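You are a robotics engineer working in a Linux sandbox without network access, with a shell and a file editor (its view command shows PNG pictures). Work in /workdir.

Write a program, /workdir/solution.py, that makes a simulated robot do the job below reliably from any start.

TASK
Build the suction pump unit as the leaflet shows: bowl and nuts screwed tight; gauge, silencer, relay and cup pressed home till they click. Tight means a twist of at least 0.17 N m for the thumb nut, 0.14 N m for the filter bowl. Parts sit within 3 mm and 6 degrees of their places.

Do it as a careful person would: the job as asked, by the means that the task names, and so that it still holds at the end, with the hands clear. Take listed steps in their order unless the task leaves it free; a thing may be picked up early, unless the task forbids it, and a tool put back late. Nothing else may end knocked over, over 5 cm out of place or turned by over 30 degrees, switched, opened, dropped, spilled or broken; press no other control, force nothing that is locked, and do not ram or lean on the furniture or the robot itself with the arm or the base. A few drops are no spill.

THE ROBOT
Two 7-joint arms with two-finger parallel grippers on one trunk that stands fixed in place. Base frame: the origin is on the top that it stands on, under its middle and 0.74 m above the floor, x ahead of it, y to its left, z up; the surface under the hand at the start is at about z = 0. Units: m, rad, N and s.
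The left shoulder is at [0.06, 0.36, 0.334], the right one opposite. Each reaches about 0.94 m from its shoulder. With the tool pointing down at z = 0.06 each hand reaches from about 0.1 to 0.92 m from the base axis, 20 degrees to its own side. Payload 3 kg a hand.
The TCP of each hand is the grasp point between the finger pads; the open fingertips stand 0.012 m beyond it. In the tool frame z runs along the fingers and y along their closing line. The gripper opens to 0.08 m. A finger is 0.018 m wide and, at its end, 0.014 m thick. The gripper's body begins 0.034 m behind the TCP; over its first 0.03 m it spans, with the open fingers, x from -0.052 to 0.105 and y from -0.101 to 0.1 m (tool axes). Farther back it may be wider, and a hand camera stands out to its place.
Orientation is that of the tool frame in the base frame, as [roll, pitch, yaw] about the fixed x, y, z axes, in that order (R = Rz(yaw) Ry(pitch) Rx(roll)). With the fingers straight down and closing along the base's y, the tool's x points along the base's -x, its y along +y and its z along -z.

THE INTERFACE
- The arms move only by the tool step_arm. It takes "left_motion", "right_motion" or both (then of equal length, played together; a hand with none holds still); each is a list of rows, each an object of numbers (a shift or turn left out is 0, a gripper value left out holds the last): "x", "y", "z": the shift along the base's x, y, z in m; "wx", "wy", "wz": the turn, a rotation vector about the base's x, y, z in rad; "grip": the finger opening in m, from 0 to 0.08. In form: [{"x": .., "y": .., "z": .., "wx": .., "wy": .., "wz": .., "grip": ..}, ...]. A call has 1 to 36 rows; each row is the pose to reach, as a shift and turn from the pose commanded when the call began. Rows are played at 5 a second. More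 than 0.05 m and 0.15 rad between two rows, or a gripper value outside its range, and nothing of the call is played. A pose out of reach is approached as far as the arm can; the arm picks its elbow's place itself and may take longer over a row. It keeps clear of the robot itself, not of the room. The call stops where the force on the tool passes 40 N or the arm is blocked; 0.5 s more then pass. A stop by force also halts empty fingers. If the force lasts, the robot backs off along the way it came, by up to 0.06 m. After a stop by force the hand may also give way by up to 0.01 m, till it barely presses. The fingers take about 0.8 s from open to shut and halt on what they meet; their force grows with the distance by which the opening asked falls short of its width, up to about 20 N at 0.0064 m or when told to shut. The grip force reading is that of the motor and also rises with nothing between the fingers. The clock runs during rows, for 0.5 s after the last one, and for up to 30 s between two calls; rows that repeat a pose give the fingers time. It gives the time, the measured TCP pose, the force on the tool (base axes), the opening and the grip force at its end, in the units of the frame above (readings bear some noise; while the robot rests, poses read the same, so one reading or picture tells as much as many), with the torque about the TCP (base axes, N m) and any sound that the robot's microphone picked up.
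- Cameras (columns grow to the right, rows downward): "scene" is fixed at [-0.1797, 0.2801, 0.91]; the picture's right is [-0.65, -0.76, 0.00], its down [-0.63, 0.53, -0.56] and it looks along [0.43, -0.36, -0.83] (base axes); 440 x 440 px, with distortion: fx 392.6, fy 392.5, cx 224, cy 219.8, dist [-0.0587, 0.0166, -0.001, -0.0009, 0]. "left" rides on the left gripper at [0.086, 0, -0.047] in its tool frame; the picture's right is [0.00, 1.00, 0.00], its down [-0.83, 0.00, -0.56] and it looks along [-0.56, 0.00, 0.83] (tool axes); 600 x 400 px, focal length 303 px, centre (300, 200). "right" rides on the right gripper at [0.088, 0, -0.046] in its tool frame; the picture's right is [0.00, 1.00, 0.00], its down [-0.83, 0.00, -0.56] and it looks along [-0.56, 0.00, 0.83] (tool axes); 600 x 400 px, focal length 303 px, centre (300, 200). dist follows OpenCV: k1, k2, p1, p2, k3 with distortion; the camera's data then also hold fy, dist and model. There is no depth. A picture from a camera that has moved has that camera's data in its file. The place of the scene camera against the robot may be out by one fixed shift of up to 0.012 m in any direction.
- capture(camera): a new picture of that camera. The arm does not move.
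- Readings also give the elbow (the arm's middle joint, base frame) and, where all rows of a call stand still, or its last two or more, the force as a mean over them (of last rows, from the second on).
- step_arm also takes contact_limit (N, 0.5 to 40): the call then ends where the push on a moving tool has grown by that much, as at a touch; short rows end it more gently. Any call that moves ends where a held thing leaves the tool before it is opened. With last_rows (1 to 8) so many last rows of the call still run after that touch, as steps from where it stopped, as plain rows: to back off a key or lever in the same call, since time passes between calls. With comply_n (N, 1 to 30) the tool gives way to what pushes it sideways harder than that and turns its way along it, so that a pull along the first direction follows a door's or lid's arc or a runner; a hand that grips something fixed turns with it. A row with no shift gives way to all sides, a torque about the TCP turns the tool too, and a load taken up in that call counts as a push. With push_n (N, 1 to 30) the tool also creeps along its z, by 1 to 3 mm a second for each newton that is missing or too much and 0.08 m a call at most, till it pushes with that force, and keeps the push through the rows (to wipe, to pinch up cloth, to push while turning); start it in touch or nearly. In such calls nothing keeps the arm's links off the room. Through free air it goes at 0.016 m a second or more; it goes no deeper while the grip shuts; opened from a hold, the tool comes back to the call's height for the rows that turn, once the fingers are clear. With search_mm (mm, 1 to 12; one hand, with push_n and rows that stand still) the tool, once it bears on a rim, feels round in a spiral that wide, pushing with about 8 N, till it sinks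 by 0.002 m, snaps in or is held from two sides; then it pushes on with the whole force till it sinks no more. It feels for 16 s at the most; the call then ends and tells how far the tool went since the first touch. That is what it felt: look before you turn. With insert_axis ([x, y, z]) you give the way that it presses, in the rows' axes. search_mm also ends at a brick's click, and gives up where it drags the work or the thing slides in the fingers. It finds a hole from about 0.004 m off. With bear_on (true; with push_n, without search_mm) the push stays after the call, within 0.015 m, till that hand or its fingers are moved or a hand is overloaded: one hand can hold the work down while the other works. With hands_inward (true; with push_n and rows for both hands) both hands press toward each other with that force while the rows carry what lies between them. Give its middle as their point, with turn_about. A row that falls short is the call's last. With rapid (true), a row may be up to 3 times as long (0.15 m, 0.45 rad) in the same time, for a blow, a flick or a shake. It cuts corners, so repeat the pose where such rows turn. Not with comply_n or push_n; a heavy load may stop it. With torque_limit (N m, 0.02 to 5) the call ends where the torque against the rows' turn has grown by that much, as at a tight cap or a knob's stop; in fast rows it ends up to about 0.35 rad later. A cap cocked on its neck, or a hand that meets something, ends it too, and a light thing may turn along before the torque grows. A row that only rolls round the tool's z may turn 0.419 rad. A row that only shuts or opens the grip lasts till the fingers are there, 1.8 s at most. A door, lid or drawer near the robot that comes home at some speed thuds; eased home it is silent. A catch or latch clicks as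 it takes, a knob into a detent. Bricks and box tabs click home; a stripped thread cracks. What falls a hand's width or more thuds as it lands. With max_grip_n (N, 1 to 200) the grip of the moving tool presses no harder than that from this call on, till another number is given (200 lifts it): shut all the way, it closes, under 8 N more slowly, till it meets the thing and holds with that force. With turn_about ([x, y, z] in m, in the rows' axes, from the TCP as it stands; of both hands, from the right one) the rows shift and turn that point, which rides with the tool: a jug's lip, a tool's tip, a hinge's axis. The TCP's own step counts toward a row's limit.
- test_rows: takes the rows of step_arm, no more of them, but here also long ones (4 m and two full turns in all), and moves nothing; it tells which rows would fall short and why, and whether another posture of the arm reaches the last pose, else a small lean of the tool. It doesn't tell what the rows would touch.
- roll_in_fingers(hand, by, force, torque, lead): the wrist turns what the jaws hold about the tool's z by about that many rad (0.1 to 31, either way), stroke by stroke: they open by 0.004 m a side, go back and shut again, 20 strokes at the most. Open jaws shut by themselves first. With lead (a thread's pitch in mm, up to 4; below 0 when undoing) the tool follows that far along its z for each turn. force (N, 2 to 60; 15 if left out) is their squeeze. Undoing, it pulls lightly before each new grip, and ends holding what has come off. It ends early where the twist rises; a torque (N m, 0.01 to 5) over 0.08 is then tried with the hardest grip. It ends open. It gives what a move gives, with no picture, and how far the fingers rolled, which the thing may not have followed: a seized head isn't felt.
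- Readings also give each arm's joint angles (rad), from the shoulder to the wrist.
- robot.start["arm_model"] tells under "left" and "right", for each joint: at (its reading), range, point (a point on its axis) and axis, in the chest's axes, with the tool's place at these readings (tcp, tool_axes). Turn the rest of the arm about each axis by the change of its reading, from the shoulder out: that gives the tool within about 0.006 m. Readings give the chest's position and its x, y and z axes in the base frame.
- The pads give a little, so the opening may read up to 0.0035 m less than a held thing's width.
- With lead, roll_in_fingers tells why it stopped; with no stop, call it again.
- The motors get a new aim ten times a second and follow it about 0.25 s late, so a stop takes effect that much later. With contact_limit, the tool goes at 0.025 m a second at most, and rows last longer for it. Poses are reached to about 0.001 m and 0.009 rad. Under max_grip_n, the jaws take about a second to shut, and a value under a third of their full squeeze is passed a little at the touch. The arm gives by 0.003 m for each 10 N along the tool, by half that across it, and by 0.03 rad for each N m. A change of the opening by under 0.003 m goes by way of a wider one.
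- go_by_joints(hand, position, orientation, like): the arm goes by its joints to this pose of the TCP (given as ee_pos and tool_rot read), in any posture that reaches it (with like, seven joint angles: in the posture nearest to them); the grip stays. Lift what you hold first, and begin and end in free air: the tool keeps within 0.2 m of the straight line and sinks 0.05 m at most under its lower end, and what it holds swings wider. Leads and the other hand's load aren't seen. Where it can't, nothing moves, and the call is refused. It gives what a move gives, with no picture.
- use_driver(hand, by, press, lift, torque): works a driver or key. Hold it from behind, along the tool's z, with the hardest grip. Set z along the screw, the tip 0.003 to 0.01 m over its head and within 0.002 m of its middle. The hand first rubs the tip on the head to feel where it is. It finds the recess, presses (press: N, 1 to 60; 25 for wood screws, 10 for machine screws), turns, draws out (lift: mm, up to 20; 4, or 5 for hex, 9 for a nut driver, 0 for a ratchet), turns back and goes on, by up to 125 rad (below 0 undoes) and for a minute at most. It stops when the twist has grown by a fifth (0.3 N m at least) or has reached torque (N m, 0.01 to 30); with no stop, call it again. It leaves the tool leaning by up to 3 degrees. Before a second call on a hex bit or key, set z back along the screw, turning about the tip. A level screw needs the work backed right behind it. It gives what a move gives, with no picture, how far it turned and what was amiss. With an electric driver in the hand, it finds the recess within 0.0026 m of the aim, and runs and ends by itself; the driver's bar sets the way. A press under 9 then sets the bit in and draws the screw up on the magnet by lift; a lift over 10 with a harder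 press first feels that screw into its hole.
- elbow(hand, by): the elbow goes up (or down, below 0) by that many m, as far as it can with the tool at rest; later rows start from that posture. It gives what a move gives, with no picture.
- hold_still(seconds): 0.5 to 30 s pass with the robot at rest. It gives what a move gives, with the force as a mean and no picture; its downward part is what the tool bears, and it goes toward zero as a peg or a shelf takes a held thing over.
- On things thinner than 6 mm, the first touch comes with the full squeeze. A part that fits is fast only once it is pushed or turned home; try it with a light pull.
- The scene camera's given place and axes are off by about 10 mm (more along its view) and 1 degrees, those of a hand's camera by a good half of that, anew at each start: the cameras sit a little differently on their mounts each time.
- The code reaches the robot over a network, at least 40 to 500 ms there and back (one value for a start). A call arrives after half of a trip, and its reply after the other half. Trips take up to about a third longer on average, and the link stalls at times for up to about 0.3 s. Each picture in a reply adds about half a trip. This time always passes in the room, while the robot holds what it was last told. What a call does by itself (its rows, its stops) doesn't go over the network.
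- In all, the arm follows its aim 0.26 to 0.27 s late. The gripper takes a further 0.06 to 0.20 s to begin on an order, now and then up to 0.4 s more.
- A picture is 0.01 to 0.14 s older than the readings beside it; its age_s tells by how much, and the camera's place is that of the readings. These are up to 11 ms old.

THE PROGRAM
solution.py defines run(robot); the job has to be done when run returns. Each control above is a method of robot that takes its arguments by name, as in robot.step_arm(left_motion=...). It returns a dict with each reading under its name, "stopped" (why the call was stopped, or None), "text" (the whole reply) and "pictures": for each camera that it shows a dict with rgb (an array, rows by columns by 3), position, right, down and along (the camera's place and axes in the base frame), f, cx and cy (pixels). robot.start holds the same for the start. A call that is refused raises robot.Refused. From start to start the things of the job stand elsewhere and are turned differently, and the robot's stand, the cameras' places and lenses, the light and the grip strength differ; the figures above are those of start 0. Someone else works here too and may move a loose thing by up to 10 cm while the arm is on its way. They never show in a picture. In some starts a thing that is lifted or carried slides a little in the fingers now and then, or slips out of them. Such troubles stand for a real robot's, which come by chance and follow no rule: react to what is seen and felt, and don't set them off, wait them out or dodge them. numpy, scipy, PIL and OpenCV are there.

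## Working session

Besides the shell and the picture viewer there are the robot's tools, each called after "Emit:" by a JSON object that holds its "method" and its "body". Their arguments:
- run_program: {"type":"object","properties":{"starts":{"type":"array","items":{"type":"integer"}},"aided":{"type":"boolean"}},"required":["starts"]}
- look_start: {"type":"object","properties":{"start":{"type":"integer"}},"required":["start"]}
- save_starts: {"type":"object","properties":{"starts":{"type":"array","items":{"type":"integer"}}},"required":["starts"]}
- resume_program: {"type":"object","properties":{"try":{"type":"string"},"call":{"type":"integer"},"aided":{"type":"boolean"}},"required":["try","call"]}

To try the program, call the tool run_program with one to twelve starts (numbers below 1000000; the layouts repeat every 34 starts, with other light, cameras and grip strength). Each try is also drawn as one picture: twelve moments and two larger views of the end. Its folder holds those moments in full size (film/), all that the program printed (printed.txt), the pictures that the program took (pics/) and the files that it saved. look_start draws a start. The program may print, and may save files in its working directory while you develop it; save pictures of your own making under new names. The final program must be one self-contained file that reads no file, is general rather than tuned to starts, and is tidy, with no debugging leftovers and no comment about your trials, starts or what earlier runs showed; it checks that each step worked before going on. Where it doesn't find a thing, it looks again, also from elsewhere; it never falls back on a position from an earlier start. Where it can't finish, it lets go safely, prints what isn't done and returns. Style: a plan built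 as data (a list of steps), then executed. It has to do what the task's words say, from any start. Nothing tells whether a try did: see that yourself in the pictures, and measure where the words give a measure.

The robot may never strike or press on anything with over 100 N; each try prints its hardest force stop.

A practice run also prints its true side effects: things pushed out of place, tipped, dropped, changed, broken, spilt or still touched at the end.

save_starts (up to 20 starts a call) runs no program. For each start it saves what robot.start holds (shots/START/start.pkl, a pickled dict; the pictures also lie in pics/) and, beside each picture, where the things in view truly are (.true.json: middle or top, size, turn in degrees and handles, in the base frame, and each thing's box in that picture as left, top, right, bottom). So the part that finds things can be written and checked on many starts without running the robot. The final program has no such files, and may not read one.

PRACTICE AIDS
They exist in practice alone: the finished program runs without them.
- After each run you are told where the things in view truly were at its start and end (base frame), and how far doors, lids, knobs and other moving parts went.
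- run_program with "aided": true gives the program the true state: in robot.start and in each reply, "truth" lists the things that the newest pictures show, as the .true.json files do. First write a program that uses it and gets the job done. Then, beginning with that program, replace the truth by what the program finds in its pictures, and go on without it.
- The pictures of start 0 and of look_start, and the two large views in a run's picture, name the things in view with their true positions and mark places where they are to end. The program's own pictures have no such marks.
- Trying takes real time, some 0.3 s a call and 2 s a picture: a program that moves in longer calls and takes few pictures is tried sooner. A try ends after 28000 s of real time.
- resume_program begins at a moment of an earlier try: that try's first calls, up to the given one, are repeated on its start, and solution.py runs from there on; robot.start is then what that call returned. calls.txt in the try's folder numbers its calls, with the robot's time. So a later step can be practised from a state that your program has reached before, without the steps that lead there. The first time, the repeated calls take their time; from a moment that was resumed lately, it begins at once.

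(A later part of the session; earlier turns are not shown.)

```bash
cd /workdir && cat src/e_body.py src/f_bench.py
```

```text
# ---------------------------------------------------------------- the robot

# With the upper arm leant farther back than this, the robot picks postures of its own, whose ways cannot be checked.
FARTHEST_BACK = -0.97


class Body:
    """The robot's controls and its latest readings."""

    def __init__(self, robot):
        self.robot, self.reading, self.clicked = robot, robot.start, False
        self.limits = {h: np.sort(np.array(robot.start['arm_model'][h]['range']).T * JOINT_SIGNS[h] + JOINT_OFFSETS, 0)
                       for h in HANDS}
        for lower, _ in self.limits.values():
            lower[1] = max(lower[1], FARTHEST_BACK)

    def call(self, control, **arguments):
        try:
            reply = getattr(self.robot, control)(**arguments)
        except self.robot.Refused as refusal:
            raise Trouble(f'{control} was refused: {refusal}') from None
        if 'clock' in reply:
            self.reading = reply
        heard = str(reply.get('heard'))
        self.clicked = (self.clicked or 'click' in heard or 'snap' in heard) and 'pop' not in heard
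        return reply

    def joints(self, hand):
        return np.array(self.reading[hand + '_joint angles']) * JOINT_SIGNS[hand] + JOINT_OFFSETS

    def pose(self, hand):
        rot = Rotation.from_euler('xyz', self.reading[hand + '_tool_rot']).as_matrix()
        return frame(rot, self.reading[hand + '_ee_pos'])

    def opening(self, hand):
        return self.reading[hand + '_opening']

    def grip(self, hand, opening):
        self.call('step_arm', **{hand + '_motion': [{'grip': float(np.clip(opening, 0, 0.08))}]}, max_grip_n=200)

    def motion(self, hand, pose, pace=0.02, **fingers):
        """The rows that take the tool straight to a pose, by so many metres each."""
        start = self.pose(hand)
        way = np.r_[pose[:3, 3] - start[:3, 3], rotvec(pose[:3, :3] @ start[:3, :3].T)]
        count = min(36, int(max(norm(way[:3]) / pace, norm(way[3:]) / 0.13)) + 1)
        return {hand + '_motion': [dict(zip(('x', 'y', 'z', 'wx', 'wy', 'wz'), (way * (k + 1) / count).tolist()), **fingers)
                                   for k in range(count)]}

    def reaches(self, hand, pose):
        """Whether the robot would take the tool straight to a pose."""
        return 'would fall short' not in self.call('test_rows', **self.motion(hand, pose))['text']

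    def glide(self, hand, pose, limit, pace=0.02):
        """Moves the tool straight to a pose, or until it pushes with so many newtons. Tells whether it got there."""
        reply = self.call('step_arm', **self.motion(hand, pose, pace), contact_limit=limit)
        return not reply['stopped'] and norm(self.pose(hand)[:3, 3] - pose[:3, 3]) < 0.005

    def nudge(self, hand, offset, limit, pace=0.02):
        return self.glide(hand, shift(offset) @ self.pose(hand), limit, pace)

    def grope(self, hand):
        """Feels round in a spiral for the way down."""
        self.call('step_arm', **{hand + '_motion': [{'x': 0.0}] * 3}, push_n=8, search_mm=3, insert_axis=[0, 0, -1])

    def wind(self, hand, pose, wide, stroke, shut, torque, pace=0.418, squeeze=200):
        """From a pose, grips, rolls the wrist by a stroke, lets go and rolls back. Tells whether it met the torque."""
        there, back = ([dict(zip(('wx', 'wy', 'wz'), (angle * pose[:3, 2]).tolist()))
                        for angle in np.linspace(*ends, int(np.ceil(stroke / step)) + 1)]
                       for ends, step in (((0, stroke), pace), ((stroke, 0), 0.418)))
        rows = [{**there[0], 'grip': shut}, *there[1:], back[0], {**back[0], 'grip': wide}, *back[1:]]
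        reply = self.call('step_arm', **{hand + '_motion': rows}, torque_limit=torque, max_grip_n=squeeze)
        if reply['stopped'] or self.opening(hand) < wide - 0.002:
            self.grip(hand, wide)
            self.call('step_arm', **self.motion(hand, pose))
        return 'torque grew' in str(reply['stopped'])

    def swing_to(self, hand, q):
        """Goes to a posture by the joints. False if the robot refuses to."""
        pose = forward(hand, q)[7]
        try:
            reply = self.call('go_by_joints', hand=hand, position=pose[:3, 3].tolist(), orientation=euler(pose),
                              like=((q - JOINT_OFFSETS) * JOINT_SIGNS[hand]).tolist())
        except Trouble:
            return False
        if reply['stopped']:
            raise Trouble(reply['stopped'])
        return True


# ---------------------------------------------------------------- what is known about the bench

HEADINGS = np.arange(12) * np.pi / 6
FAINT = 0.2


def fence(*solids):
    return Thing('fence', Shape(*solids, spacing=1))


# Routes keep above LOW_ZONE. Until the room has been measured, they also keep out of the zones where it might be.
LOW_ZONE = fence(slab(-200, 800, -1400, 700, 0, 50))
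UNKNOWN_ZONES = fence(
    slab(-200, 800, -1400, 700, 0, 110), slab(700, 900, -1400, 900, 0, 1500),
    Solid(slab(450, 900, -1400, 400, 0, 0).lower, slab(650, 900, -1400, 400, 0, 320).upper, 'grey'))


def overlap(a, b):
    return min(a.distance(b.centre), b.distance(a.centre)) < 0.003


def behind_balls(eye, points, balls, radii):
    """Whether any of some balls lies between an eye and each point."""
    rays = points - eye
    along = np.clip(rays @ (balls - eye).T / (rays * rays).sum(1)[:, None], 0, 1)
    return (norm(eye + along[..., None] * rays[:, None] - balls) < radii).any(1)


class Bench:
    """The room and the work as the cameras have shown them, and the ways to move and look among them."""

    def __init__(self, body, kit):
        self.body, self.kit, self.held = body, Counter(kit), None
        self.cameras = {h: Camera(h, inv(body.pose(h)) @ given_pose(body.reading['pictures'][h])) for h in HANDS}
        self.shunned, self.trails = ({hand: [] for hand in HANDS} for _ in range(2))
        self.wall, self.furniture, self.screens = -0.52, [UNKNOWN_ZONES], [FEET, POLE]
        self.chassis, self.boards, self.cables, self.fitted = None, [], [], []
        self.leads, self.last_seen = {}, {}

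    # ---- the model

    def unfitted(self):
        """How many parts of each kind must be lying about."""
        return self.kit - Counter(part.name for part in self.fitted + [self.held] if part)

    def loose(self):
        """The likeliest reading of the leads: no two parts in one place, and no more of a kind than there are."""
        kept, left = [], self.unfitted()
        for lead in sorted(self.leads, key=self.leads.get, reverse=True):
            if left[lead.name] and not any(overlap(lead, other) for other in kept):
                kept.append(lead)
                left[lead.name] -= 1
        return kept

    def assembly(self, without=None):
        """The chassis and the parts fitted to it, whose poses are kept in its frame."""
        parts = [t.at(self.chassis.pose @ t.pose) for t in self.fitted if t is not without]
        return [self.chassis] + parts if self.chassis else []

    def things(self, without=None):
        return self.assembly(without) + [t for t in self.boards + self.cables + self.loose() if t is not without]

    def space(self, hand, things, other_q=None, transit=False):
        walls = [fence(slab(-1000, 1000, -2000, self.wall / MM + 12 * transit, 0, 1500))] + self.furniture + [LOW_ZONE] * transit
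        other_q = RESTS[OTHER[hand]][0] if other_q is None else other_q
        return Space(hand, self.body.limits[hand], walls, things, other_q, self.shunned[hand])

    def forget(self, thing):
        self.leads = {lead: score for lead, score in self.leads.items() if not overlap(lead, thing)}

    # ---- moving

    def travel(self, hand, postures, load=None):
        """Takes an arm through free air to the first of some postures that it can get to, and tells which."""
        body, opening, trail = self.body, self.body.opening(hand), self.trails[hand]
        space = self.space(hand, self.things(), body.joints(OTHER[hand]), transit=True)

        def slide_to(q):
            return np.abs(q - body.joints(hand)).max() < 0.01 or body.glide(hand, forward(hand, q)[7], 8)

        def advance(start, q):
            """A leg that the robot refuses is halved, and the tool slides along the short piece that stays refused."""
            if body.swing_to(hand, q):
                return norm((forward(hand, body.joints(hand)) - forward(hand, q))[:, :3, 3]).max() < 0.04
            if np.abs(q - start).max() > 0.3:
                return advance(start, (start + q) / 2) and advance((start + q) / 2, q)
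            pose = forward(hand, q)[7]
            line = follow(hand, body.joints(hand), between(body.pose(hand), pose, [0.33, 0.67, 1]))
            return space.allows(line) and np.abs(line[-1] - q).max() < 0.35 and body.reaches(hand, pose) and slide_to(q)

        def swing_to(q):
            trail.append(body.joints(hand))
            stops = waypoints(hand, trail[-1], q)
            if not (arrived := all(map(advance, stops, stops[1:]))):
                self.shunned[hand].append(q)
            return arrived

        slide_to(space.roomier(body.joints(hand), opening, load))
        for k, q in enumerate(postures[:5]):
            goal = space.roomier(q, opening, load)
            for _ in range(2):
                if not (way := space.route(body.joints(hand), goal, opening, load, trail[-12:])):
                    break
                if all(map(swing_to, way)) and (goal is q or slide_to(q)):
                    return k
        self.shunned[hand] += list(postures[:5])
        raise Trouble(f'the {hand} arm found no way')

    def park(self, hand):
        if np.abs(self.body.joints(hand) - RESTS[hand])[:, :6].max(1).min() > 0.1:
            self.travel(hand, RESTS[hand])
        self.trails[hand].clear()

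    def free_spots(self, name):
        """Level spots with room all round for a part, other than where it was, the best first."""
        spots = lattice(np.arange(0.16, 0.52, 0.02), np.arange(self.wall + 0.12, 0.3, 0.02), [0.004])
        spots = spots[norm((spots - self.last_seen[name])[:, :2]) > 0.05]
        ring = spots[:, None] + 0.035 * turn(2, HEADINGS)[:, 0]
        on_board = np.min([board.distance(ring) for board in self.boards], 0) < 0
        spots[:, 2] = BOARD_TOP * on_board[:, 0]
        raised = np.vstack([points[points[:, 2] > BOARD_TOP * (t in self.boards) + 0.002, :2]
                            for t in self.things() for points in [t.cloud()]])
        room = np.min([cKDTree(raised).query(spots[:, :2])[0], FEET.distance(spots) - 0.06]
                      + [t.distance(spots + 0.004 * UP) - 0.03 for t in self.screens], 0)
        remote = norm(spots - self.chassis.centre) + 2 * np.maximum(0, np.abs(spots[:, 1]) - 0.25)
        return spots[np.argsort(0.05 * remote + 0.05 * np.ptp(on_board * 1, axis=1) - np.minimum(room, 0.11))]

    # ---- looking

    def snap(self, hand):
        picture = self.body.call('capture', camera=hand)['pictures'][hand]
        other = self.holder() if self.held and self.held.hand != hand else ()
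        return View(picture, self.cameras[hand], self.body.pose(hand), self.body.opening(hand), other)

    def look(self, target, distance, tilt, hands=None, headings=HEADINGS, unlike=(), cover=None):
        """A picture of a point from about that far off and that far from plumb, or None if no camera gets there.

        It is taken from another side than the views in unlike, and shows as many of the points in cover as it can.
        """
        target = np.asarray(target, float)
        reach, heading, pitch, lean = lattice(distance * np.array([1, 1.25, 1.55]), headings,
                                              tilt + np.array([0, -0.25, 0.25, 0.5]), (0, 0.4, -0.4)).T
        rots = turn(2, heading) @ turn(0, lean) @ turn(1, np.arccos(MOUNT[2, 2]) - pitch) @ DOWN
        tools = frame(rots, target - reach[:, None] * (rots @ MOUNT[:3, 2]) - rots @ MOUNT[:3, 3])
        eyes = tools @ MOUNT
        costs = 2 * np.abs(angle_between(-eyes[:, :3, 2], UP) - tilt) + 8 * (reach - distance)
        for view in unlike:
            costs += 3 * np.maximum(0, 0.9 - angle_between(eyes[:, :3, 2], view.pose[:3, 2]))
            costs += np.maximum(0, 1.2 - angle_between(eyes[:, :3, 0], view.pose[:3, 0]))
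        if cover is not None:
            local = apply(inv(eyes), cover[norm(cover - target) < 0.35])
            costs -= 3 * (np.abs(local[..., :2]) < local[..., 2:] * [0.8, 0.5]).all(-1).mean(1)
        near = [t for t in self.things() if t.distance(target) > 0.008] + self.holder()
        for thing, offset in product(self.screens + near, ((0.012, 0, 0), (-0.012, 0, 0), (0, 0.012, 0), (0, -0.012, 0))):
            costs += thing.hides(eyes[:, :3, 3], np.tile(target + offset, (len(eyes), 1)))
        for hand in hands or sorted(HANDS, key=lambda h: norm(BASES[h] - target) + 0.1 * (h == 'left')):
            space = self.space(hand, self.things(), self.body.joints(OTHER[hand]) if self.held else None, transit=True)
            usable = np.flatnonzero(space.hand_gap(tools, 0.08) > 0.02)
            usable = usable[np.argsort(costs[usable])[:150]]
            which, q = space.solutions(tools[usable], 0.2)
            prices = costs[usable][which] + 0.3 * np.abs(q - self.body.joints(hand)).max(1)
            prices[space.strain(q) > 4] = np.inf
            postures = [q for _, k, q in space.choices(which, q, prices, 10, 0.02)
                        if not self.behind_arm(hand, q, eyes[usable[k], :3, 3], target[None])[0]]
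            try:
                if postures:
                    self.held or self.park(OTHER[hand])
                    self.travel(hand, postures)
                    return self.snap(hand)
            except Trouble:
                continue
        return None

    def holder(self):
        """The hand that holds a part, if one does, as a thing that hides others."""
        hands = [self.held.hand] if self.held else []
        return [Thing('hand', hand_shape(round(self.body.opening(hand), 4)), self.body.pose(hand)) for hand in hands]

    def both_views(self, target):
        """Pictures of the held part: by its hand's camera and, if it can get there, by the other one from aslant."""
        hand = self.held.hand
        heading = np.arctan2(*self.body.pose(hand)[1::-1, 1])
        side = self.look(target, 0.21, 1.0, [OTHER[hand]], heading + np.radians([35, -35, 55, -55, 125, -125, 145, -145]))
        self.park(OTHER[hand])
        return [self.snap(hand)] + [side] * bool(side)

    @staticmethod
    def behind_arm(hand, q, eye, points):
        upper = BALL_LINKS <= 4
        return behind_balls(eye, points, link_balls(hand, forward(hand, q))[upper], BALL_RADII[upper])

    def look_round(self, target, sights, hands=None):
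        """Pictures of a point from different sides, one for each distance and tilt as far as they can be had."""
        views = []
        for distance, tilt in sights:
            views += filter(None, [self.look(target, distance, tilt, hands, unlike=views)])
        return views

    def sweep(self, distance, tilt, least, near=None):
        """Pictures that cover the table, those near a point first, till no patch of so many unseen spots is left."""
        unseen = lattice(np.arange(-0.02, 0.6, 0.025), np.arange(self.wall + 0.02, 0.36, 0.025), [0.02])
        unseen = unseen[np.min([t.distance(unseen) for t in self.screens], 0) > 0.012]
        while len(unseen):
            crowd = (norm(unseen[:, None] - unseen) < 0.6 * distance).sum(1)
            if crowd.max() < least:
                return
            target = unseen[(crowd / (1 if near is None else 0.03 + norm(unseen - near))).argmax()]
            view, done = self.look(target, distance, tilt, cover=unseen), norm(unseen - target) < 0.06
            if view:
                seen = view.shows(unseen, self.screens, 30) & (norm(unseen - view.eye) < 1.4 * distance)
                for hand in HANDS:
                    seen &= ~self.behind_arm(hand, self.body.joints(hand), view.eye, unseen)
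                done |= seen
                yield view
            unseen = unseen[~done]

    # ---- getting to know the bench

    def survey(self):
        """Finds the room, the chassis, the boards and the parts, and calibrates the cameras on the chassis."""
        self.chassis, self.boards, self.leads = None, [], {}
        self.park('left')
        walls = [self.look((0.3, -0.6, 0), 0.45, 0.75, ['right'], [-QUARTER])]
        if walls[0] is None:
            raise Trouble('the side wall could not be looked at')
        self.wall = (wall_foot(walls) or self.wall - 0.025) + 0.025
        fronts = self.front_views(0.42)
        overviews = list(self.sweep(0.34, 0, 12))
        self.find_chassis(overviews)
        self.wall = wall_foot(walls + overviews) or self.wall
        self.find_furniture(fronts)
        self.find_boards(overviews)
        for view in overviews:
            self.notice(view, KINDS)

    def find_furniture(self, views):
        leaflet, panel = Thing('leaflet', LEAFLET), Thing('panel', PANEL)
        for distance in (0.5, 0.36, None):
            options = [[locate(leaflet, views, (0.54, y, -1.8), (0.72, y + 0.08, -1.35)) for y in self.wall + ticks(0.2, 0.1) + 0.4],
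                       [locate(panel, views, (0.35, self.wall + 0.6, 0), (0.6, self.wall + 1.0, 0), 0.02)]]
            leaflet, panel = (max((fit(t, views, (5, 4, 3, 2), FLAT) for t in kind), key=lambda t: agreement(t, views))
                              for kind in options)
            if min(agreement(leaflet, views), agreement(panel, views)) > 0.3:
                break
            if not distance:
                raise Trouble('the leaflet and the switch panel were not made out')
            views = self.front_views(distance) or views
        stand = Thing('stand', LEAFLET_STAND, leaflet.pose)
        back = max(0.7, apply(stand.pose, stand.shape.corners)[:, 0].max())
        self.furniture = [stand, panel, fence(slab(back / MM, 1200, -1400, 900, 0, 1500))]
        self.screens, self.cables = [FEET, POLE, stand, panel], [Thing('cables', CABLES, panel.pose)]

    def front_views(self, distance):
        return [view for y, hand in ((self.wall + 0.42, 'right'), (self.wall + 0.85, 'left'))
                if (view := self.look((0.5, y, 0), distance, 0.55, [hand, OTHER[hand]], [0, 0.4, -0.4]))]

    def find_chassis(self, views):
        rough = locate(Thing('chassis', CHASSIS), views, (0.1, self.wall + 0.1, -np.pi), (0.5, 0.25, np.pi))
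        self.chassis = rough
        sights = ((0.24, 0.58), (0.24, 0.3), (0.16, 0.58), (0.18, 0.75))
        close = [view for hand in HANDS for view in self.look_round(rough.centre - 0.02 * UP, sights, [hand])]
        if any(sum(view.camera is camera for view in close) < 2 for camera in self.cameras.values()):
            raise Trouble('the chassis could not be looked at with both cameras')
        options = [rough.at(rough.pose @ spin(angle)) for angle in (0, np.pi)]
        self.chassis = calibrate(options, close, views)
        if agreement(self.chassis, close) < 0.35:
            raise Trouble('the chassis was not made out')

    def find_boards(self, views):
        """Finds two patches of wood, and tells by their edges which is the small board and which the large."""
        taken, readings, score = [self.chassis], [], cache(partial(agreement, views=views, occluders=self.screens))
        for _ in range(2):
            rough = locate(Thing('board', SMALL_BOARD), views, (0.1, self.wall + 0.05, 0), (0.5, 0.3, np.pi),
                           allowed=lambda spots: np.min([t.distance(spots) for t in taken], 0) > 0.05)
            readings.append([max((fit(relocate(Thing('board', shape, rough.pose @ spin(angle)), views, 0.045, 0.15),
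                                      views, (6, 4, 3, 2), FLAT, self.screens) for angle in (0, QUARTER)), key=score)
                             for shape in (SMALL_BOARD, LARGE_BOARD)])
            taken.append(max(readings[-1], key=score))
        small, large = max(((a[0], b[1]) for a, b in (readings, readings[::-1])), key=lambda pair: sum(map(score, pair)))
        laden = either_way(Thing('board', LADEN_BOARD, large.pose), views, self.screens)
        self.boards = [either_way(small, views, self.screens), large.at(laden.pose)]

    # ---- finding the parts

    def notice(self, view, names, on_chassis=False):
        """Notes the parts of some kinds that a picture seems to show."""
        solid = self.screens + ([] if on_chassis else [self.chassis])

        def allowed(spots):
            inside = (spots[:, 0] > -0.1) & (spots[:, 0] < 0.7) & (spots[:, 1] > self.wall) & (spots[:, 1] < 0.5)
            seen = view.shows(spots, self.screens)
            return inside & seen & (np.min([t.distance(spots * [1, 1, 0.2]) for t in solid], 0) > 0)

        for name in names:
            for score, thing in sightings(view, name, allowed):
                rivals = [lead for lead in self.leads if lead.name == name and overlap(lead, thing)]
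                if score > max([FAINT] + [self.leads[lead] for lead in rivals]) and not self.is_fixture(thing):
                    self.leads = {lead: s for lead, s in self.leads.items() if lead not in rivals} | {thing: score}

    def is_fixture(self, thing):
        """Whether a supposed part is really a piece of the furniture or the chassis, or one of the parts fitted to it."""
        return (any(t.distance(thing.centre) < (0.015 if t.name == thing.name else 0) for t in self.assembly())
                or any(t.distance(thing.cloud()).min() < -0.01 for t in self.screens))

    def missing(self):
        return set(self.unfitted() - Counter(lead.name for lead in self.loose() if self.leads[lead] > 2 * FAINT))

    def examine(self, lead):
        """Looks closely at a lead from two sides, and corrects or drops it and the leads round it."""
        views, loose, studied, lost = self.look_round(lead.centre, [(0.16, 0.58)] * 2), self.loose(), [], set()
        self.last_seen.setdefault(lead.name, lead.centre)
        if len(views) < 2:
            del self.leads[lead]
            return []
        self.boards = [fit(board, views, (4, 3, 2), FLAT, self.things(board)) if board.distance(lead.centre) < 0.06 else board
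                       for board in self.boards]
        for old in [t for t in self.leads if norm(t.centre - lead.centre) < 0.13]:
            occluders = self.screens + [t for t in self.things() if t.name in KINDS and not overlap(t, old)] + [self.chassis]
            if old is lead or all(view.shows(old.centre[None], occluders, 35)[0] for view in views):
                del self.leads[old]
                score, thing = study(old, views, occluders)
                if score > KINDS[old.name].sure:
                    self.leads[thing] = score + 0.15
                    studied += [thing] * (old is lead)
                elif old in loose + [lead]:
                    lost.add(old.name)
                    self.last_seen.setdefault(old.name, old.centre)
        self.last_seen.update({thing.name: thing.centre for thing in studied})
        for view in views:
            self.notice(view, lost | self.missing())
        return studied

    def follow_leads(self, name, tried):
        """Examines the two best leads of a kind at places not tried yet, and tells the part if one is borne out."""
        for _ in range(2):
            leads = [t for t in self.leads if t.name == name and all(norm(t.centre - spot) > 0.02 for spot in tried)]
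            if not leads:
                return None
            lead = max([t for t in self.loose() if t in leads] or leads, key=self.leads.get)
            tried.append(lead.centre)
            for thing in self.examine(lead):
                if thing in self.loose():
                    return thing
                self.leads.pop(thing, None)
        return None

    def find(self, name):
        """A loose part of a kind, seen closely just now. If no lead is borne out, the table is searched again."""
        if thing := self.follow_leads(name, []):
            return thing
        for distance, tilt in ((0.28, 0.1), (0.24, 0.55)):
            tried = []
            for view in self.sweep(distance, tilt, 1, self.last_seen.get(name)):
                self.notice(view, self.missing() | {name}, on_chassis=True)
                if thing := self.follow_leads(name, tried):
                    return thing
        raise Trouble(f'no {name} was found')

    def refit_chassis(self, views, occluders=()):
        """Corrects the chassis's pose from close pictures, and tells how far that moved it."""
        old, occluders = self.chassis, [*occluders, *self.assembly()[1:]]
        score = partial(agreement, views=views, occluders=occluders)
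        options = [fit(old, views, reaches, FLAT, occluders) for reaches in ((3, 2, 1.5), (8, 6, 4, 3, 2, 1.5))]
        if len(views) < 2 and score(old) > 0.7 * max(map(score, options)) > 0.3:
            return 0.0
        if max(map(score, options)) < 0.45:
            options += [fit(relocate(old, views, *span), views, (5, 3, 2, 1.5), FLAT, occluders)
                        for span in ((0.015, 0.1), (0.1, 0.4))]
        if score(new := max(options, key=score)) < 0.25:
            raise Trouble('the chassis is not where it was')
        self.chassis = new
        return norm(new.cloud() - old.cloud()).max()
```

```bash
cd /workdir && cat src/x_exp10.py; cat mk.sh; cat lg.sh; cat dry.sh; ls runs | tail -5; ls keep
```

```text
def run(robot):
    F = Fitter(robot, [s.part for s in PLAN]); b = F.bench; body = F.body
    C = [t for t in robot.start['truth'] if t['name'] == 'pump chassis'][0]['centre']
    F.persist(b.survey)
    if abs(C[0] - .31) + abs(C[1] + .17) > .004:
        for _ in range(2):
            log('room', foot_room(b.chassis.pose), show(b.chassis))
            g, a = towing(b); log('goal', mm(g[:3, 3]), np.degrees(np.arctan2(g[1, 0], g[0, 0])), foot_room(g), a and show(a))
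            F.free_chassis()
        log('room', foot_room(b.chassis.pose), show(b.chassis))
        return
    part = b.find('valve coil')
    A = Planner(b, part).snatching() or Planner(b, part.at(shift(.003, 0, .001) @ part.pose)).snatching()
    b.park('left'); body.grip('right', A.opening); k = b.travel('right', A.hovers); tool = A.tools[k]
    out = []
    rng = np.random.default_rng(0)
    for i in range(160):
        d = rng.normal(0, .004, 3) * (i > 0); w = rng.normal(0, .04, 3) * (i > 40)
        T = frame(rotmat(w) @ tool[:3, :3], tool[:3, 3] + d)
        r = robot.test_rows(**body.motion('right', T))['text']
        out.append((T, r))
    pickle.dump((body.joints('right'), A.opening, tool, out), open('probe.pkl', 'wb'))
    log('ok', sum('fall short' not in r for _, r in out), out[0][1][:200])
#!/bin/sh
# usage: mk.sh [extra file]
cd /workdir && cat src/[a-w]*_*.py $@ > solution.py && python3 -c "import solution"
#!/bin/sh
# lg.sh folder from to [v]   : compact log between call numbers
awk -v a=$2 -v b=$3 '$1+0>=a && $1+0<=b' runs/$1/log.txt | if [ -z "$4" ]; then grep -v -E '   \. | look |study|lead '; else grep -v -E 'lead '; fi | sed -E 's/^ *([0-9]+) +[0-9]+ +[0-9]+ +/\1 /; s/vacuum |thumb |filter |bronze |suction |rubber |clamp |valve //g; s/stopped in row/row/; s/; the commanded pose.*//' | cut -c1-${W:-200}
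#!/bin/sh
# dry.sh script [layouts] : runs on two cores
s=$1; shift; L=${@:-$(seq 0 33)}
echo $L | tr ' ' '\n' | xargs -P2 -n1 python3 $s > o1.txt 2>&1; sort -s -n -k1,1 o1.txt
030_start268
030_start269
031_start264
031_start278
031_start298
017_start13
017_start15
017_start2
017_start20
017_start23
017_start9
018_start34
018_start35
018_start36
018_start37
018_start38
018_start39
018_start40
018_start41
018_start42
018_start43
018_start44
018_start45
019_start46
019_start47
019_start48
019_start49
019_start50
019_start51
019_start52
019_start53
019_start54
019_start55
019_start56
020_start57
020_start58
020_start59
020_start60
020_start61
020_start62
020_start63
020_start64
020_start65
020_start66
020_start67
021_start15
021_start21
023_start100
023_start69
023_start70
023_start72
023_start76
023_start77
023_start78
023_start79
023_start81
023_start82
023_start95
023_start99
024_start104
024_start111
024_start115
024_start117
024_start119
024_start125
024_start72
024_start78
024_start95
025_start136
025_start137
025_start138
025_start139
025_start140
025_start145
025_start148
025_start149
025_start151
025_start153
027_start170
027_start171
027_start173
027_start174
027_start175
027_start177
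027_start178
027_start180
027_start181
027_start184
027_start188
027_start189
029_start206
029_start216
029_start217
029_start219
029_start220
029_start221
029_start225
029_start226
029_start227
029_start229
029_start231
029_start232
030_start238
030_start239
030_start242
030_start244
030_start247
030_start252
030_start256
030_start258
030_start262
030_start267
030_start268
030_start269
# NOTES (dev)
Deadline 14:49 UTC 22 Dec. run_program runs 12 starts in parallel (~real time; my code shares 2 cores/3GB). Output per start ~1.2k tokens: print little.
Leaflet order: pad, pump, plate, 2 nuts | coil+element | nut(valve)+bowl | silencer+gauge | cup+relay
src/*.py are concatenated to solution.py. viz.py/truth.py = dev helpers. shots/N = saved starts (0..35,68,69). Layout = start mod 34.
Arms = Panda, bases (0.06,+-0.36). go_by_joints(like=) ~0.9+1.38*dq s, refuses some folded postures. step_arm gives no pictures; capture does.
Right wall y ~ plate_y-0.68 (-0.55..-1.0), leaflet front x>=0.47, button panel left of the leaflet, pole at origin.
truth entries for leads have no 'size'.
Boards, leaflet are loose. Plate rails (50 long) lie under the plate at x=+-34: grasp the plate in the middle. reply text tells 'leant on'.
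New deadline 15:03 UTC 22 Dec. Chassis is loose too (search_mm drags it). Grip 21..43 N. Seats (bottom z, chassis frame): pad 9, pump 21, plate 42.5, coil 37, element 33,
valve nut touch 72.5 -> tight 66.5 (37 rad), bowl touch 31 -> 25 (19 rad), silencer 15 ('heard: snap', low force). search_mm=4 slid silencer off fitting. push_n=28 slides fingers.
```

```bash
cd /workdir && cat src/d3_find.py src/b_shapes.py
```

```text
# ---------------------------------------------------------------- finding the parts

BOARD_TOP = 0.008


@cache
def stances(kind):
    """The poses in which a part may rest on a level face, with its middle above the origin."""
    rots = []
    for tilt in kind.tilts:
        level = tilt in (0, 180)
        span = 360 / (kind.sides or 360) if level else 180 if tilt == 90 and kind.flips else 360
        rots += [turn(2, np.radians(bearing)) @ turn(1, np.radians(tilt)) for bearing in np.arange(0, span, 15)]
    rots = np.array(rots)
    origins = -rots @ kind.shape.middle
    origins[:, 2] = -(kind.shape.corners @ rots[:, 2].T).min(0)
    return frame(rots, origins)


def facing(view, poses, kind):
    """The poses of a round part, spun about its axis to show the camera the same side always."""
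    if kind.sides:
        return poses
    eye = np.einsum('nji,nj->ni', poses[:, :3, :3], view.eye - poses[:, :3, 3])
    return poses @ spin(np.arctan2(eye[:, 1], eye[:, 0]))


def search(kind, views, poses, offsets, count=1):
    """The poses, each moved by its best offset, that all the views show best, and their likeness."""
    middle = apply(poses, [kind.shape.middle]).mean((0, 1))
    total = np.ones((len(poses), len(offsets)))
    for view in views:
        shifts = np.rint(view.project(middle + offsets) - view.project(middle)).astype(int).clip(-PAD, PAD)
        shifts, index = np.unique(shifts, axis=0, return_inverse=True)
        total *= likeness(view, kind.shape, facing(view, poses, kind), shifts)[:, index.ravel()] + 0.01
    best = np.argsort(-total.max(1))[:count]
    return shift(offsets[total[best].argmax(1)]) @ poses[best], total[best].max(1) ** (1 / len(views))


def merit(thing, views):
    """How well the views bear out a thing at its pose, from 0 to 1."""
    scores = []
    for view in views:
        paint, _, clear = (part[0, 0] for part in scan(view, thing.shape, thing.pose[None]))
        match = Match(view, thing, 1.5, pitch=2.0)
        scores.append(paint * clear * (match.weight * np.exp(-match.miss ** 2)).sum() / (len(match.miss) + 3))
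    return float(np.exp(np.log(np.array(scores) + 0.01).mean()))


def patches(view, paint, least, greatest):
    """The middles of the patches of a paint whose radius, on the table, lies between two sizes in millimetres."""
    layer = layers(view)[LAYERS[paint], PAD:-PAD, PAD:-PAD]
    mask = cv2.morphologyEx((layer > 130).astype(np.uint8), cv2.MORPH_CLOSE, np.ones((3, 3)))
    depth = cv2.distanceTransform(mask, cv2.DIST_L2, 3)
    v, u = np.nonzero((depth == cv2.dilate(depth, np.ones((7, 7)))) & (depth > 1.5))
    uv = np.c_[u, v] + 0.5
    spots = view.on_level(uv, 0.02)
    pixel = ((spots - view.eye) @ view.pose[:3, 2]) / view.focal
    radius, kept = depth[v, u] * pixel, []
    for k in np.argsort(-radius):
        if radius[k] > least * MM and pixel[k] < 0.0018 and all(
                norm(spots[k] - spots[j]) > max(0.01, 1.3 * radius[j]) for j in kept):
            kept.append(k)
    return uv[[k for k in kept if radius[k] < greatest * MM]]


def sightings(view, name, allowed):
    """Parts of one kind that a picture may show, each with its merit. allowed() tells which places to try."""
    kind, found = KINDS[name], []
    for paint, sizes in kind.marks.items():
        uvs = patches(view, paint, *sizes)
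        poses = np.vstack([shift(0, 0, perch * MM) @ stances(kind) for perch in kind.perches])
        anchors = apply(poses, [kind.shape.centre_of(paint)])[:, 0]
        slack = 0.04 if kind.shape.radius > 0.05 else 0.012
        offsets = lattice(ticks(slack, 0.003), ticks(slack, 0.003), [0])
        for uv in uvs[allowed(view.on_level(uvs, 0.02))]:
            spots = view.on_level(np.tile(uv, (len(anchors), 1)), anchors[:, 2:])
            best, scores = search(kind, [view], shift(spots - anchors) @ poses, offsets, 2)
            for pose in best[scores > 0.12]:
                resting = pose, [1, 1, 0.003, 0.2, 0.2, 1], np.eye(3)
                thing = fit(Thing(name, kind.shape, pose), [view], (3, 2, 1.5), prior=resting)
                found.append((merit(thing, [view]), thing))
    return found


def flipped(thing):
    """A part whose ends are alike, counted from its other end."""
    return thing.at(thing.pose @ about(thing.shape.middle, turn(0, np.pi)))


def levelled(thing):
    """A part set flat on its foot on the table or a board, or None if it is far from that."""
    rot = swing(thing.axis, UP) @ thing.pose[:3, :3]
    pose = frame(rot, thing.centre - rot @ thing.shape.middle)
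    level = min((0, BOARD_TOP), key=lambda z: abs(z - pose[2, 3]))
    if angle_between(thing.axis, UP) > 0.3 or abs(level - pose[2, 3]) > 0.004:
        return None
    pose[2, 3] = level
    return thing.at(pose)


def polish(thing, views, freedom=FREE, occluders=()):
    """A part fitted to the pictures, after a search for its spin and then again from near its place."""
    kind = KINDS[thing.name]
    thing = fit(thing, views, (4, 3, 2), freedom, occluders)
    spins = np.arange(0, 2 * np.pi / kind.sides, 0.06) if kind.sides else [0.0]
    offsets = lattice(*[ticks(0.002, 0.001)] * 3) * freedom[:3]
    pose = search(kind, views, thing.pose @ spin(spins), np.unique(offsets, axis=0))[0][0]
    return fit(thing.at(pose), views, (2, 1.5, 1.5), freedom, occluders)


def study(lead, views, occluders=()):
    """The pose near a lead that some close pictures bear out best for its part: its merit, and the part there."""
    kind = KINDS[lead.name]
    poses = stances(kind).copy()
    poses[:, :3, 3] += lead.centre - apply(poses, [kind.shape.middle])[:, 0]
    rough = search(kind, views, poses, lattice(*[ticks(0.012, 0.004)] * 3), 24)[0]
    results = []
    for pose in [lead.pose, *search(kind, views, rough, lattice(*[ticks(0.003, 0.0015)] * 3), 6)[0]]:
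        thing = polish(lead.at(pose), views, FREE, occluders)
        thing = flipped(thing) if kind.flips and thing.axis[2] < 0 else thing
        sunk = max(0, -thing.bottom - 0.001)
        results.append((merit(thing, views) * (1 + 0.05 * thing.axis[2] ** 9) * np.exp(-sunk / 0.01), thing))
    for thing in [flat for _, thing in sorted(results, key=first, reverse=True) if (flat := levelled(thing))][:2]:
        thing = polish(thing, views, FLAT, occluders)
        results.append((1.2 * merit(thing, views), thing))
    return max(results, key=first)


# ---------------------------------------------------------------- the kit

def corner_guides(at, inner, thick, length, z0, z1):
    a, b, c = inner, inner + thick, inner + thick - length
    return [slab(*sorted((at[0] + sx * x0, at[0] + sx * b)), *sorted((at[1] + sy * y0, at[1] + sy * b)), z0, z1, 'dark')
            for sx, sy in product((-1, 1), (-1, 1)) for x0, y0 in ((a, c), (c, a))]


NEST, STUD_A, STUD_B, VENT, SOCKET = (-50, 42), (-100, 42), (0, 42), (52, 42), (97.4, 42)
BARB, PORT, FILTER, VALVE = (-98, -42), (-45, -42), (24, -42), (92, -42)
HEX = np.pi / 6
CHASSIS = Shape(
    block(240, 150, 0, 8, 'slate'), slab(-115.7, 115.7, -64, -20, 8, 25.5, 'steel'),
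    rod(8.9, 25.5, 33.3, 'blue', PORT), mouth(4.5, 33.3, PORT),
    rod(12.8, 25.5, 32.5, 'steel', FILTER), rod(3.4, 32.5, 48, 'brass', FILTER),
    block(29.6, 29.6, 25.5, 36.6, 'brass', VALVE), rod(4.4, 36.6, 65.7, 'steel', VALVE),
    rod(2.9, 65.7, 81.5, 'steel', VALVE),
    rod(8, 25.5, 33.2, 'brass', BARB, sides=6, phase=HEX), rod(2.9, 33.2, 42, 'brass', BARB),
    rod(9, 8, 27.3, 'brass', VENT, sides=6, phase=HEX), rod(7, 27.3, 31.6, 'blue', VENT), mouth(3.3, 31.6, VENT),
    *[s for at in (STUD_A, STUD_B) for s in (rod(5.8, 8, 45.9, 'brass', at, sides=6, phase=HEX),
                                             rod(2.9, 45.9, 63.3, 'steel', at))],
    *corner_guides(NEST, 21.3, 3.6, 12.7, 8, 27),
    block(35.3, 35.3, 8, 14, 'dark', SOCKET), *corner_guides(SOCKET, 14.7, 2.95, 13.3, 14, 24.2))
LARGE_BOARD = Shape(block(200, 250, 0, 8, 'wood'), *[block(8, 56, 8, 20, 'wood', (x, 85)) for x in (-31, 31)])
LADEN_BOARD = Shape(*LARGE_BOARD.solids, block(123.8, 45.6, 20, 25, 'blue', (0, 85.7)))
SMALL_BOARD = Shape(block(149.6, 229.6, 0, 8, 'wood'), rod(2.5, 8, 16, 'wood', (40, -76)),
                    *[s for x, r in ((-38, 4.7), (40, 3.7)) for s in (rod(r + 6, 8, 28.3, 'wood', (x, 72)), mouth(r, 28.3, (x, 72)))])
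PANEL = Shape(slab(0, 100, 0, 460, 0, 12, 'wood'), slab(1, 74, 17, 83, 12, 62, 'steel'), slab(1, 74, 107, 173, 12, 62, 'steel'),
              slab(1, 72, 195, 455, 12, 66, 'hole'), rod(19, 62, 78, 'dark', (50, 50)),
              rod(15.5, 62, 104, 'amber', (50, 140), rims='sharp soft'), spacing=0.008)
CABLES = Shape(*[s for y in (48, 188, 328) for s in (
    slab(-266, -240, y + 4, y + 68, 0, 5), *[slab(-245, -82, v - 5, v + 5, 0, 5) for v in (y, y + 72)],
    *[slab(-82, -40, v - 9, v + 9, 0, 9) for v in (y, y + 72)])], spacing=0.006)


def on_leaflet(corners, paint, below=-0.1, above=0.1):
    """A patch of the leaflet's sloping face, from its corners across and up that face."""
    ring = np.array(corners, float)
    face = frame(turn(0, np.radians(57)), (0, -107, 0))
    return Solid(*[apply(face, np.c_[ring, np.full(len(ring), z)]) * MM for z in (below, above)], paint)


def printed(u0, u1, v0, v1, paint='any', *heights):
    return on_leaflet([(u0, v0), (u1, v0), (u1, v1), (u0, v1)], paint, *heights)


LEAFLET = Shape(printed(-250, 250, 0, 368, 'grey', -2, 0), printed(86, 212, 45, 92, 'hole'), printed(86, 212, 15, 44),
                on_leaflet([(-98, 37), (19, 15), (37, 57), (-75, 80)], 'hole'),
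                *[printed(-242, 242, v - 0.8, v + 0.8) for v in (8, 109, 211)],
                *[printed(u - 0.8, u + 0.8, *v) for u, *v in (
                    (-242, 8, 312), (-121, 8, 312), (0, 109, 312), (60.5, 8, 109), (121, 109, 312), (242, 8, 312))],
                spacing=0.008)
LEAFLET_STAND = Shape(Solid(slab(-254, 254, -109, 112, 0, 0).lower, slab(-254, 254, 92, 112, 0, 312).upper, 'grey'),
                      spacing=1)


@dataclass(eq=False)
class Kind:
    """A kind of part.

    marks: the paints that it is spotted by, each with the least and the greatest radius of its patch.
    holds: where the fingers may close on it, the best first: height, width and, if any, spin in degrees.
    tilts: the tilts of its axis that it may be found at, in degrees.
    sides: how many turns about its axis look alike; 0 if it is round.
    flips: whether its two ends are alike.
    perches: how high above the table it may lie.
    sure: the merit from which close pictures count as showing it; dull parts are mimicked by more things.
    """
    shape: Shape
    marks: dict
    holds: list
    tilts: tuple = (0, 25, 50, 70, 90, 110, 180)
    sides: int = 0
    flips: bool = False
    perches: tuple = (4,)
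    sure: float = 0.25


KINDS = {
    'rubber pad': Kind(
        Shape(block(39.6, 39.6, 0, 12, 'red')), {'red': (5, 26)}, [(8.5, 39.6)], (0, 20, 45, 90), 4, True),
    'vacuum pump': Kind(
        Shape(block(39.8, 39.8, 0, 21.4, 'grey'), rod(13.9, 21.4, 54, 'steel', rims='sharp soft'),
              rod(11.8, 54, 56.6, 'dark', rims='sharp soft'), rod(3.4, 56.6, 59.5, 'dark', rims='sharp soft')),
        {'dark': (3, 15)}, [(43, 27.8), (43, 27.8, 30), (43, 27.8, 60), (10, 39.8)], (0, 15, 90, 110), 4, sure=0.29),
    'clamp plate': Kind(
        Shape(block(123.8, 45.6, 0, 5, 'blue'),
              *[mouth(radius, z, (x, 0), 'any') for radius, x in ((15, 0), (4.1, 50), (4.1, -50)) for z in (0, 5)]),
        {'blue': (8, 26)}, [(2.5, 45.6), (6, 45.6)], (0, 14), 2, True, (20, 4)),
    'thumb nut': Kind(
        Shape(rod(6.6, 0, 4.2, 'brass'), rod(11.6, 4.2, 13, 'brass'), mouth(3.2, 0), mouth(3.2, 13), spacing=0.003),
        {'brass': (3.5, 16)}, [(10, 23.2), (5.5, 23.2)], (0, 20, 40, 65, 90, 120, 150, 180)),
    'valve coil': Kind(
        Shape(rod(13.9, 0, 30, 'dark'), mouth(5, 0), mouth(5, 30)),
        {'dark': (9, 22)}, [(19, 27.8), (25, 27.8), (6, 27.8)], (0, 20, 70, 90), flips=True, sure=0.33),
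    'filter element': Kind(
        Shape(rod(9.4, 0, 30, 'cream'), mouth(4.5, 0, paint='any'), mouth(4.5, 30, paint='any')),
        {'white': (2, 12)}, [(19, 18.8), (25, 18.8), (6, 18.8)], (0, 20, 70, 90), flips=True, sure=0.3),
    'filter bowl': Kind(
        Shape(rod(17.8, 0, 11, 'dark'), rod(17.5, 11, 44, 'glass', rims='sharp soft'),
              rod(17.5, 44, 47.6, 'glass', flare=14.4, rims='joined soft')),
        {'glass': (7, 22)}, [(34, 35), (22, 35), (9, 35.5)], (0, 15, 75, 90, 105, 180)),
    'vacuum gauge': Kind(
        Shape(rod(2.4, 0, 2, 'brass', flare=3.7, rims='soft joined'), rod(3.7, 2, 16.1, 'brass', rims='joined joined'),
              rod(7.5, 16.1, 24.4, 'brass', rims='soft joined'), rod(20.7, 24.4, 40.3, 'dark', rims='soft soft'),
              mouth(19.1, 40.9, paint='dial')),
        {'dark': (4, 24), 'white': (7, 22)}, [(33, 41.6), (5, 7.4)], (0, 20, 38, 55, 72, 90, 160, 180), sure=0.33),
    'bronze silencer': Kind(
        Shape(rod(1.3, 0, 2.1, 'brass', flare=2.8, rims='soft joined'), rod(2.8, 2.1, 16, 'brass', rims='joined sharp'),
              rod(7.8, 16, 40, 'bronze', rims='sharp soft'), rod(7.8, 40, 44, 'bronze', flare=4.9, rims='joined soft'), spacing=0.003),
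        {'bronze': (4, 11)}, [(30, 15.6), (36, 15.6), (19, 15.6), (14, 15.6)], (0, 60, 75, 90, 105, 180)),
    'relay': Kind(
        Shape(block(25.4, 25.4, 0, 31.6, 'orange')),
        {'orange': (7, 22)}, [(21, 25.4), (26, 25.4), (6, 25.4)], (0, 20, 45, 70, 90), 4, True),
    'suction cup': Kind(
        Shape(rod(7.4, 0, 12.7, 'sky', rims='sharp soft'), rod(7.4, 12.7, 17, 'sky', flare=11.9, rims='joined sharp'),
              rod(11.9, 17, 20.5, 'sky', flare=7.3, rims='joined sharp'), rod(7.3, 20.5, 28, 'sky', flare=13.5, rims='joined sharp'), spacing=0.003),
        {'sky': (4, 16)}, [(24, 27), (3, 14.8)], (0, 25, 55, 72, 90, 160, 180))}
```

```bash
cd /workdir && cat t102.py t110.py; grep -n "room\|goal" runs/031_start264/log.txt | cut -c1-200; tail -42 runs/031_start264/log.txt | cut -c1-220
```

```text
from dev import *
b=bench_of(26);C=b.chassis
for a in sys.argv[1:]:
    dx,dy,r=map(float,a.split(','));b=bench_of(26)
    b.chassis=C.at(shift(dx*MM,dy*MM,0)@C.pose@spin(r))
    S=apply(b.chassis.pose,np.array([[*s,0] for s in (VALVE,FILTER,VENT,SOCKET)])*MM);out=[a,(norm(S[:,None,:2]-FOOT_LINES[:,:2]).min(1)*1e3).round()]
    for k,s in enumerate(PLAN):
        part=[t for t in b.loose() if t.name==s.part][0]
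        if k in (5,6,7,8,9,12):
            P=Planner(b,part,b.chassis.pose@s.seat(s.rest));c=cheapest([P.seating(h,g) for h in HANDS for g in grasps(P.kind) if g.slant<.85])
            out.append('%d:%s'%(k,c and '%.1f'%c.cost))
        b.forget(part);t=Thing(s.part,KINDS[s.part].shape,s.seat(s.home));b.fitted.append(t)
        P=Planner(b,t,b.chassis.pose@s.seat(s.home))
        if k in (7,8):
            c=P.screwing(s.grip*MM,KINDS[s.part].holds[0][1]*MM+.0075);out.append('s%s'%(c and '%.1f/%.1f'%(c[0].cost,c[1])))
        if k in (9,12):
            c=P.from_above(t.shape.corners[:,2].max()+.0135,.002);out.append('p%s'%(c and '%.1f'%c.cost))
    print(*out,flush=True)
from dev import *
b=bench_of(26);t=time.time();g,a=towing(b);print(time.time()-t,g[:3,3]-b.chassis.pose[:3,3],rotvec(g[:3,:3]@b.chassis.pose[:3,:3].T),foot_room(g),a and (a.hand,a.cost,apply(inv(b.chassis.pose),a.tools[0][:3,3])))
print([round(float(foot_room(bench_of(i).chassis.pose)),3) for i in range(34)])
39: 64  134  18  room 0.09165546451383971 <chassis [262 -337 41] t0 y166 err[-0.3 0.3 -0.2]>
40: 64  134  18  goal [321.7 -336.7 0.0] -173.51474667983118 0.1671392822306563 l:None t0 c1.3
51: 79  184  19  room 0.1082451796997783 <chassis [276 -335 41] t0 y171 err[0.5 -0.3 -0.3]>
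52: 79  184  19  goal [321.5 -330.3 0.0] -172.27091220448452 0.16763603276268468 l:None t0 c1.5
63: 98  229  20  room 0.13243934660962098 <chassis [297 -335 41] t0 y176 err[-0.1 -0.2 -0.3]>
 64  134   5    look [ 0.26  -0.339  0.021] 0.18 0.75 (left) = view#64
 64  134   9   wall_foot (view#7, view#15, view#17, view#20) = -0.789
 64  134  18  WALL -0.789 <chassis [262 -337 41] t0 y166 err[-0.3 0.3 -0.2]> <stand [629 -337 156] t0 y-91> <panel [526 255 52] t0 y-0> <board [335 -595 14] t0 y-90> <board [344 -120 10] t0 y-90>
 64  134  18    lead 0.87 <vacuum gauge [174 -655 24] t0 y4 err[0.9 2.3 3.0]>
 64  134  18    lead 0.85 <filter element [61 -492 21] t17 y-159 err[2.8 1.0 6.2] T0>
 64  134  18    lead 0.83 <rubber pad [141 -77 10] t2 y51 err[0.6 -1.1 4.0]>
 64  134  18    lead 0.82 <suction cup [394 -743 18] t1 y-1 err[2.0 1.4 3.9]>
 64  134  18    lead 0.76 <thumb nut [460 -21 11] t1 y-4 err[0.9 0.3 -4.5]>
 64  134  18    lead 0.74 <filter bowl [253 -547 28] t0 y-0 err[0.1 0.5 -4.0]>
 64  134  18    lead 0.74 <clamp plate [429 -120 22] t1 y90 err[-0.8 -0.3 -0.8]>
 64  134  18    lead 0.73 <vacuum pump [356 -166 34] t1 y-11 err[0.3 -0.6 -4.2]>
 64  134  18    lead 0.72 <bronze silencer [460 -559 26] t1 y-6 err[2.0 -0.5 4.0]>
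 64  134  18    lead 0.71 <valve coil [468 -430 19] t1 y-6 err[-2.1 2.3 4.0]>
 64  134  18    lead 0.71 <thumb nut [85 -122 10] t0 y3 err[1.2 -0.9 3.3]>
 64  134  18    lead 0.66 <relay [458 -311 20] t2 y20 err[-2.8 1.2 3.6]>
 64  134  18    lead 0.62 <thumb nut [250 -65 12] t19 y-97 err[-0.7 1.5 -2.7] T0>
 64  134  18    missing set() spare 39
 64  134  18  room 0.09165546451383971 <chassis [262 -337 41] t0 y166 err[-0.3 0.3 -0.2]>
 64  134  18  goal [321.7 -336.7 0.0] -173.51474667983118 0.1671392822306563 l:None t0 c1.3
 65  149  18     . l grip 54.0 > [328.5 -220.4 162.8] F [ 1. -0.  0.] o53.9 g0   
 68  158  18     . l rows4 [-0.4 -0.2 -79.8] lim6 > [300.8 -302.8 48.0] F [-0.  0.  0.] o53.9 g0   
 69  161  18     . l rows9 [-0.1 -0.1 -25.0] lim4 > [300.7 -302.2 22.2] F [-1. -0. -0.] o53.9 g0   
 70  163  18     . l grip 0.0 > [300.3 -302.5 22.1] F [ 0. -1.  1.] o44.1 g25   
 71  165  18     . l rows16 [46.4 10.9 0.9] lim25 > [313.0 -298.5 22.3] F [5. 2. 1.] o44.3 g25 STOP stopped in row 9 (left hand): the force on the tool changed by as much as was asked; the commanded pose now li  
 72  167  18     . l grip 54.0 > [312.8 -298.4 22.3] F [-0. -1. -0.] o54.4 g0   
 73  172  18     . l rows6 [0.0 0.0 105.0] lim10 > [310.1 -300.0 127.3] F [-0.  0. -1.] o54.4 g0   
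 77  180  18  look [ 0.322 -0.337  0.041] 0.24 0.4 None = view#77
 79  184  18  look [ 0.322 -0.337  0.041] 0.24 0.4 None = view#79
 79  184  19  refit_chassis (view#77, view#79) = 0.07406
 79  184  19  room 0.1082451796997783 <chassis [276 -335 41] t0 y171 err[0.5 -0.3 -0.3]>
 79  184  19  goal [321.5 -330.3 0.0] -172.27091220448452 0.16763603276268468 l:None t0 c1.5
 81  190  19     . l grip 54.0 > [359.2 564.9 590.5] F [-0. -0.  1.] o54.4 g0   
 86  203  19     . l rows5 [-0.4 -0.2 -80.0] lim6 > [253.5 -290.5 48.8] F [-0. -0. -1.] o54.4 g0   
 87  205  19     . l rows9 [0.3 1.6 -25.8] lim4 > [253.6 -286.9 22.5] F [-0.  0. -1.] o54.4 g0   
 88  207  19     . l grip 0.0 > [253.0 -287.8 22.7] F [-4. -0.  0.] o44.0 g25   
 89  210  19     . l rows12 [33.1 -4.9 0.3] lim25 > [271.8 -291.1 22.2] F [ 2.  1. -1.] o45.2 g25 STOP stopped in row 10 (left hand): the force on the tool changed by as much as was asked; the commanded pose now l  
 90  212  19     . l grip 54.0 > [269.1 -292.0 22.0] F [-1.  0. -1.] o54.0 g0   
 91  217  19     . l rows6 [0.0 0.0 105.0] lim10 > [269.6 -291.5 127.7] F [ 0. -1. -0.] o54.0 g0   
 96  225  19  look [ 0.321 -0.33   0.041] 0.24 0.4 None = view#96
 98  229  19  look [ 0.321 -0.33   0.041] 0.24 0.4 None = view#98
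 98  229  20  refit_chassis (view#96, view#98) = 0.04918
 98  229  20  room 0.13243934660962098 <chassis [297 -335 41] t0 y176 err[-0.1 -0.2 -0.3]>
```

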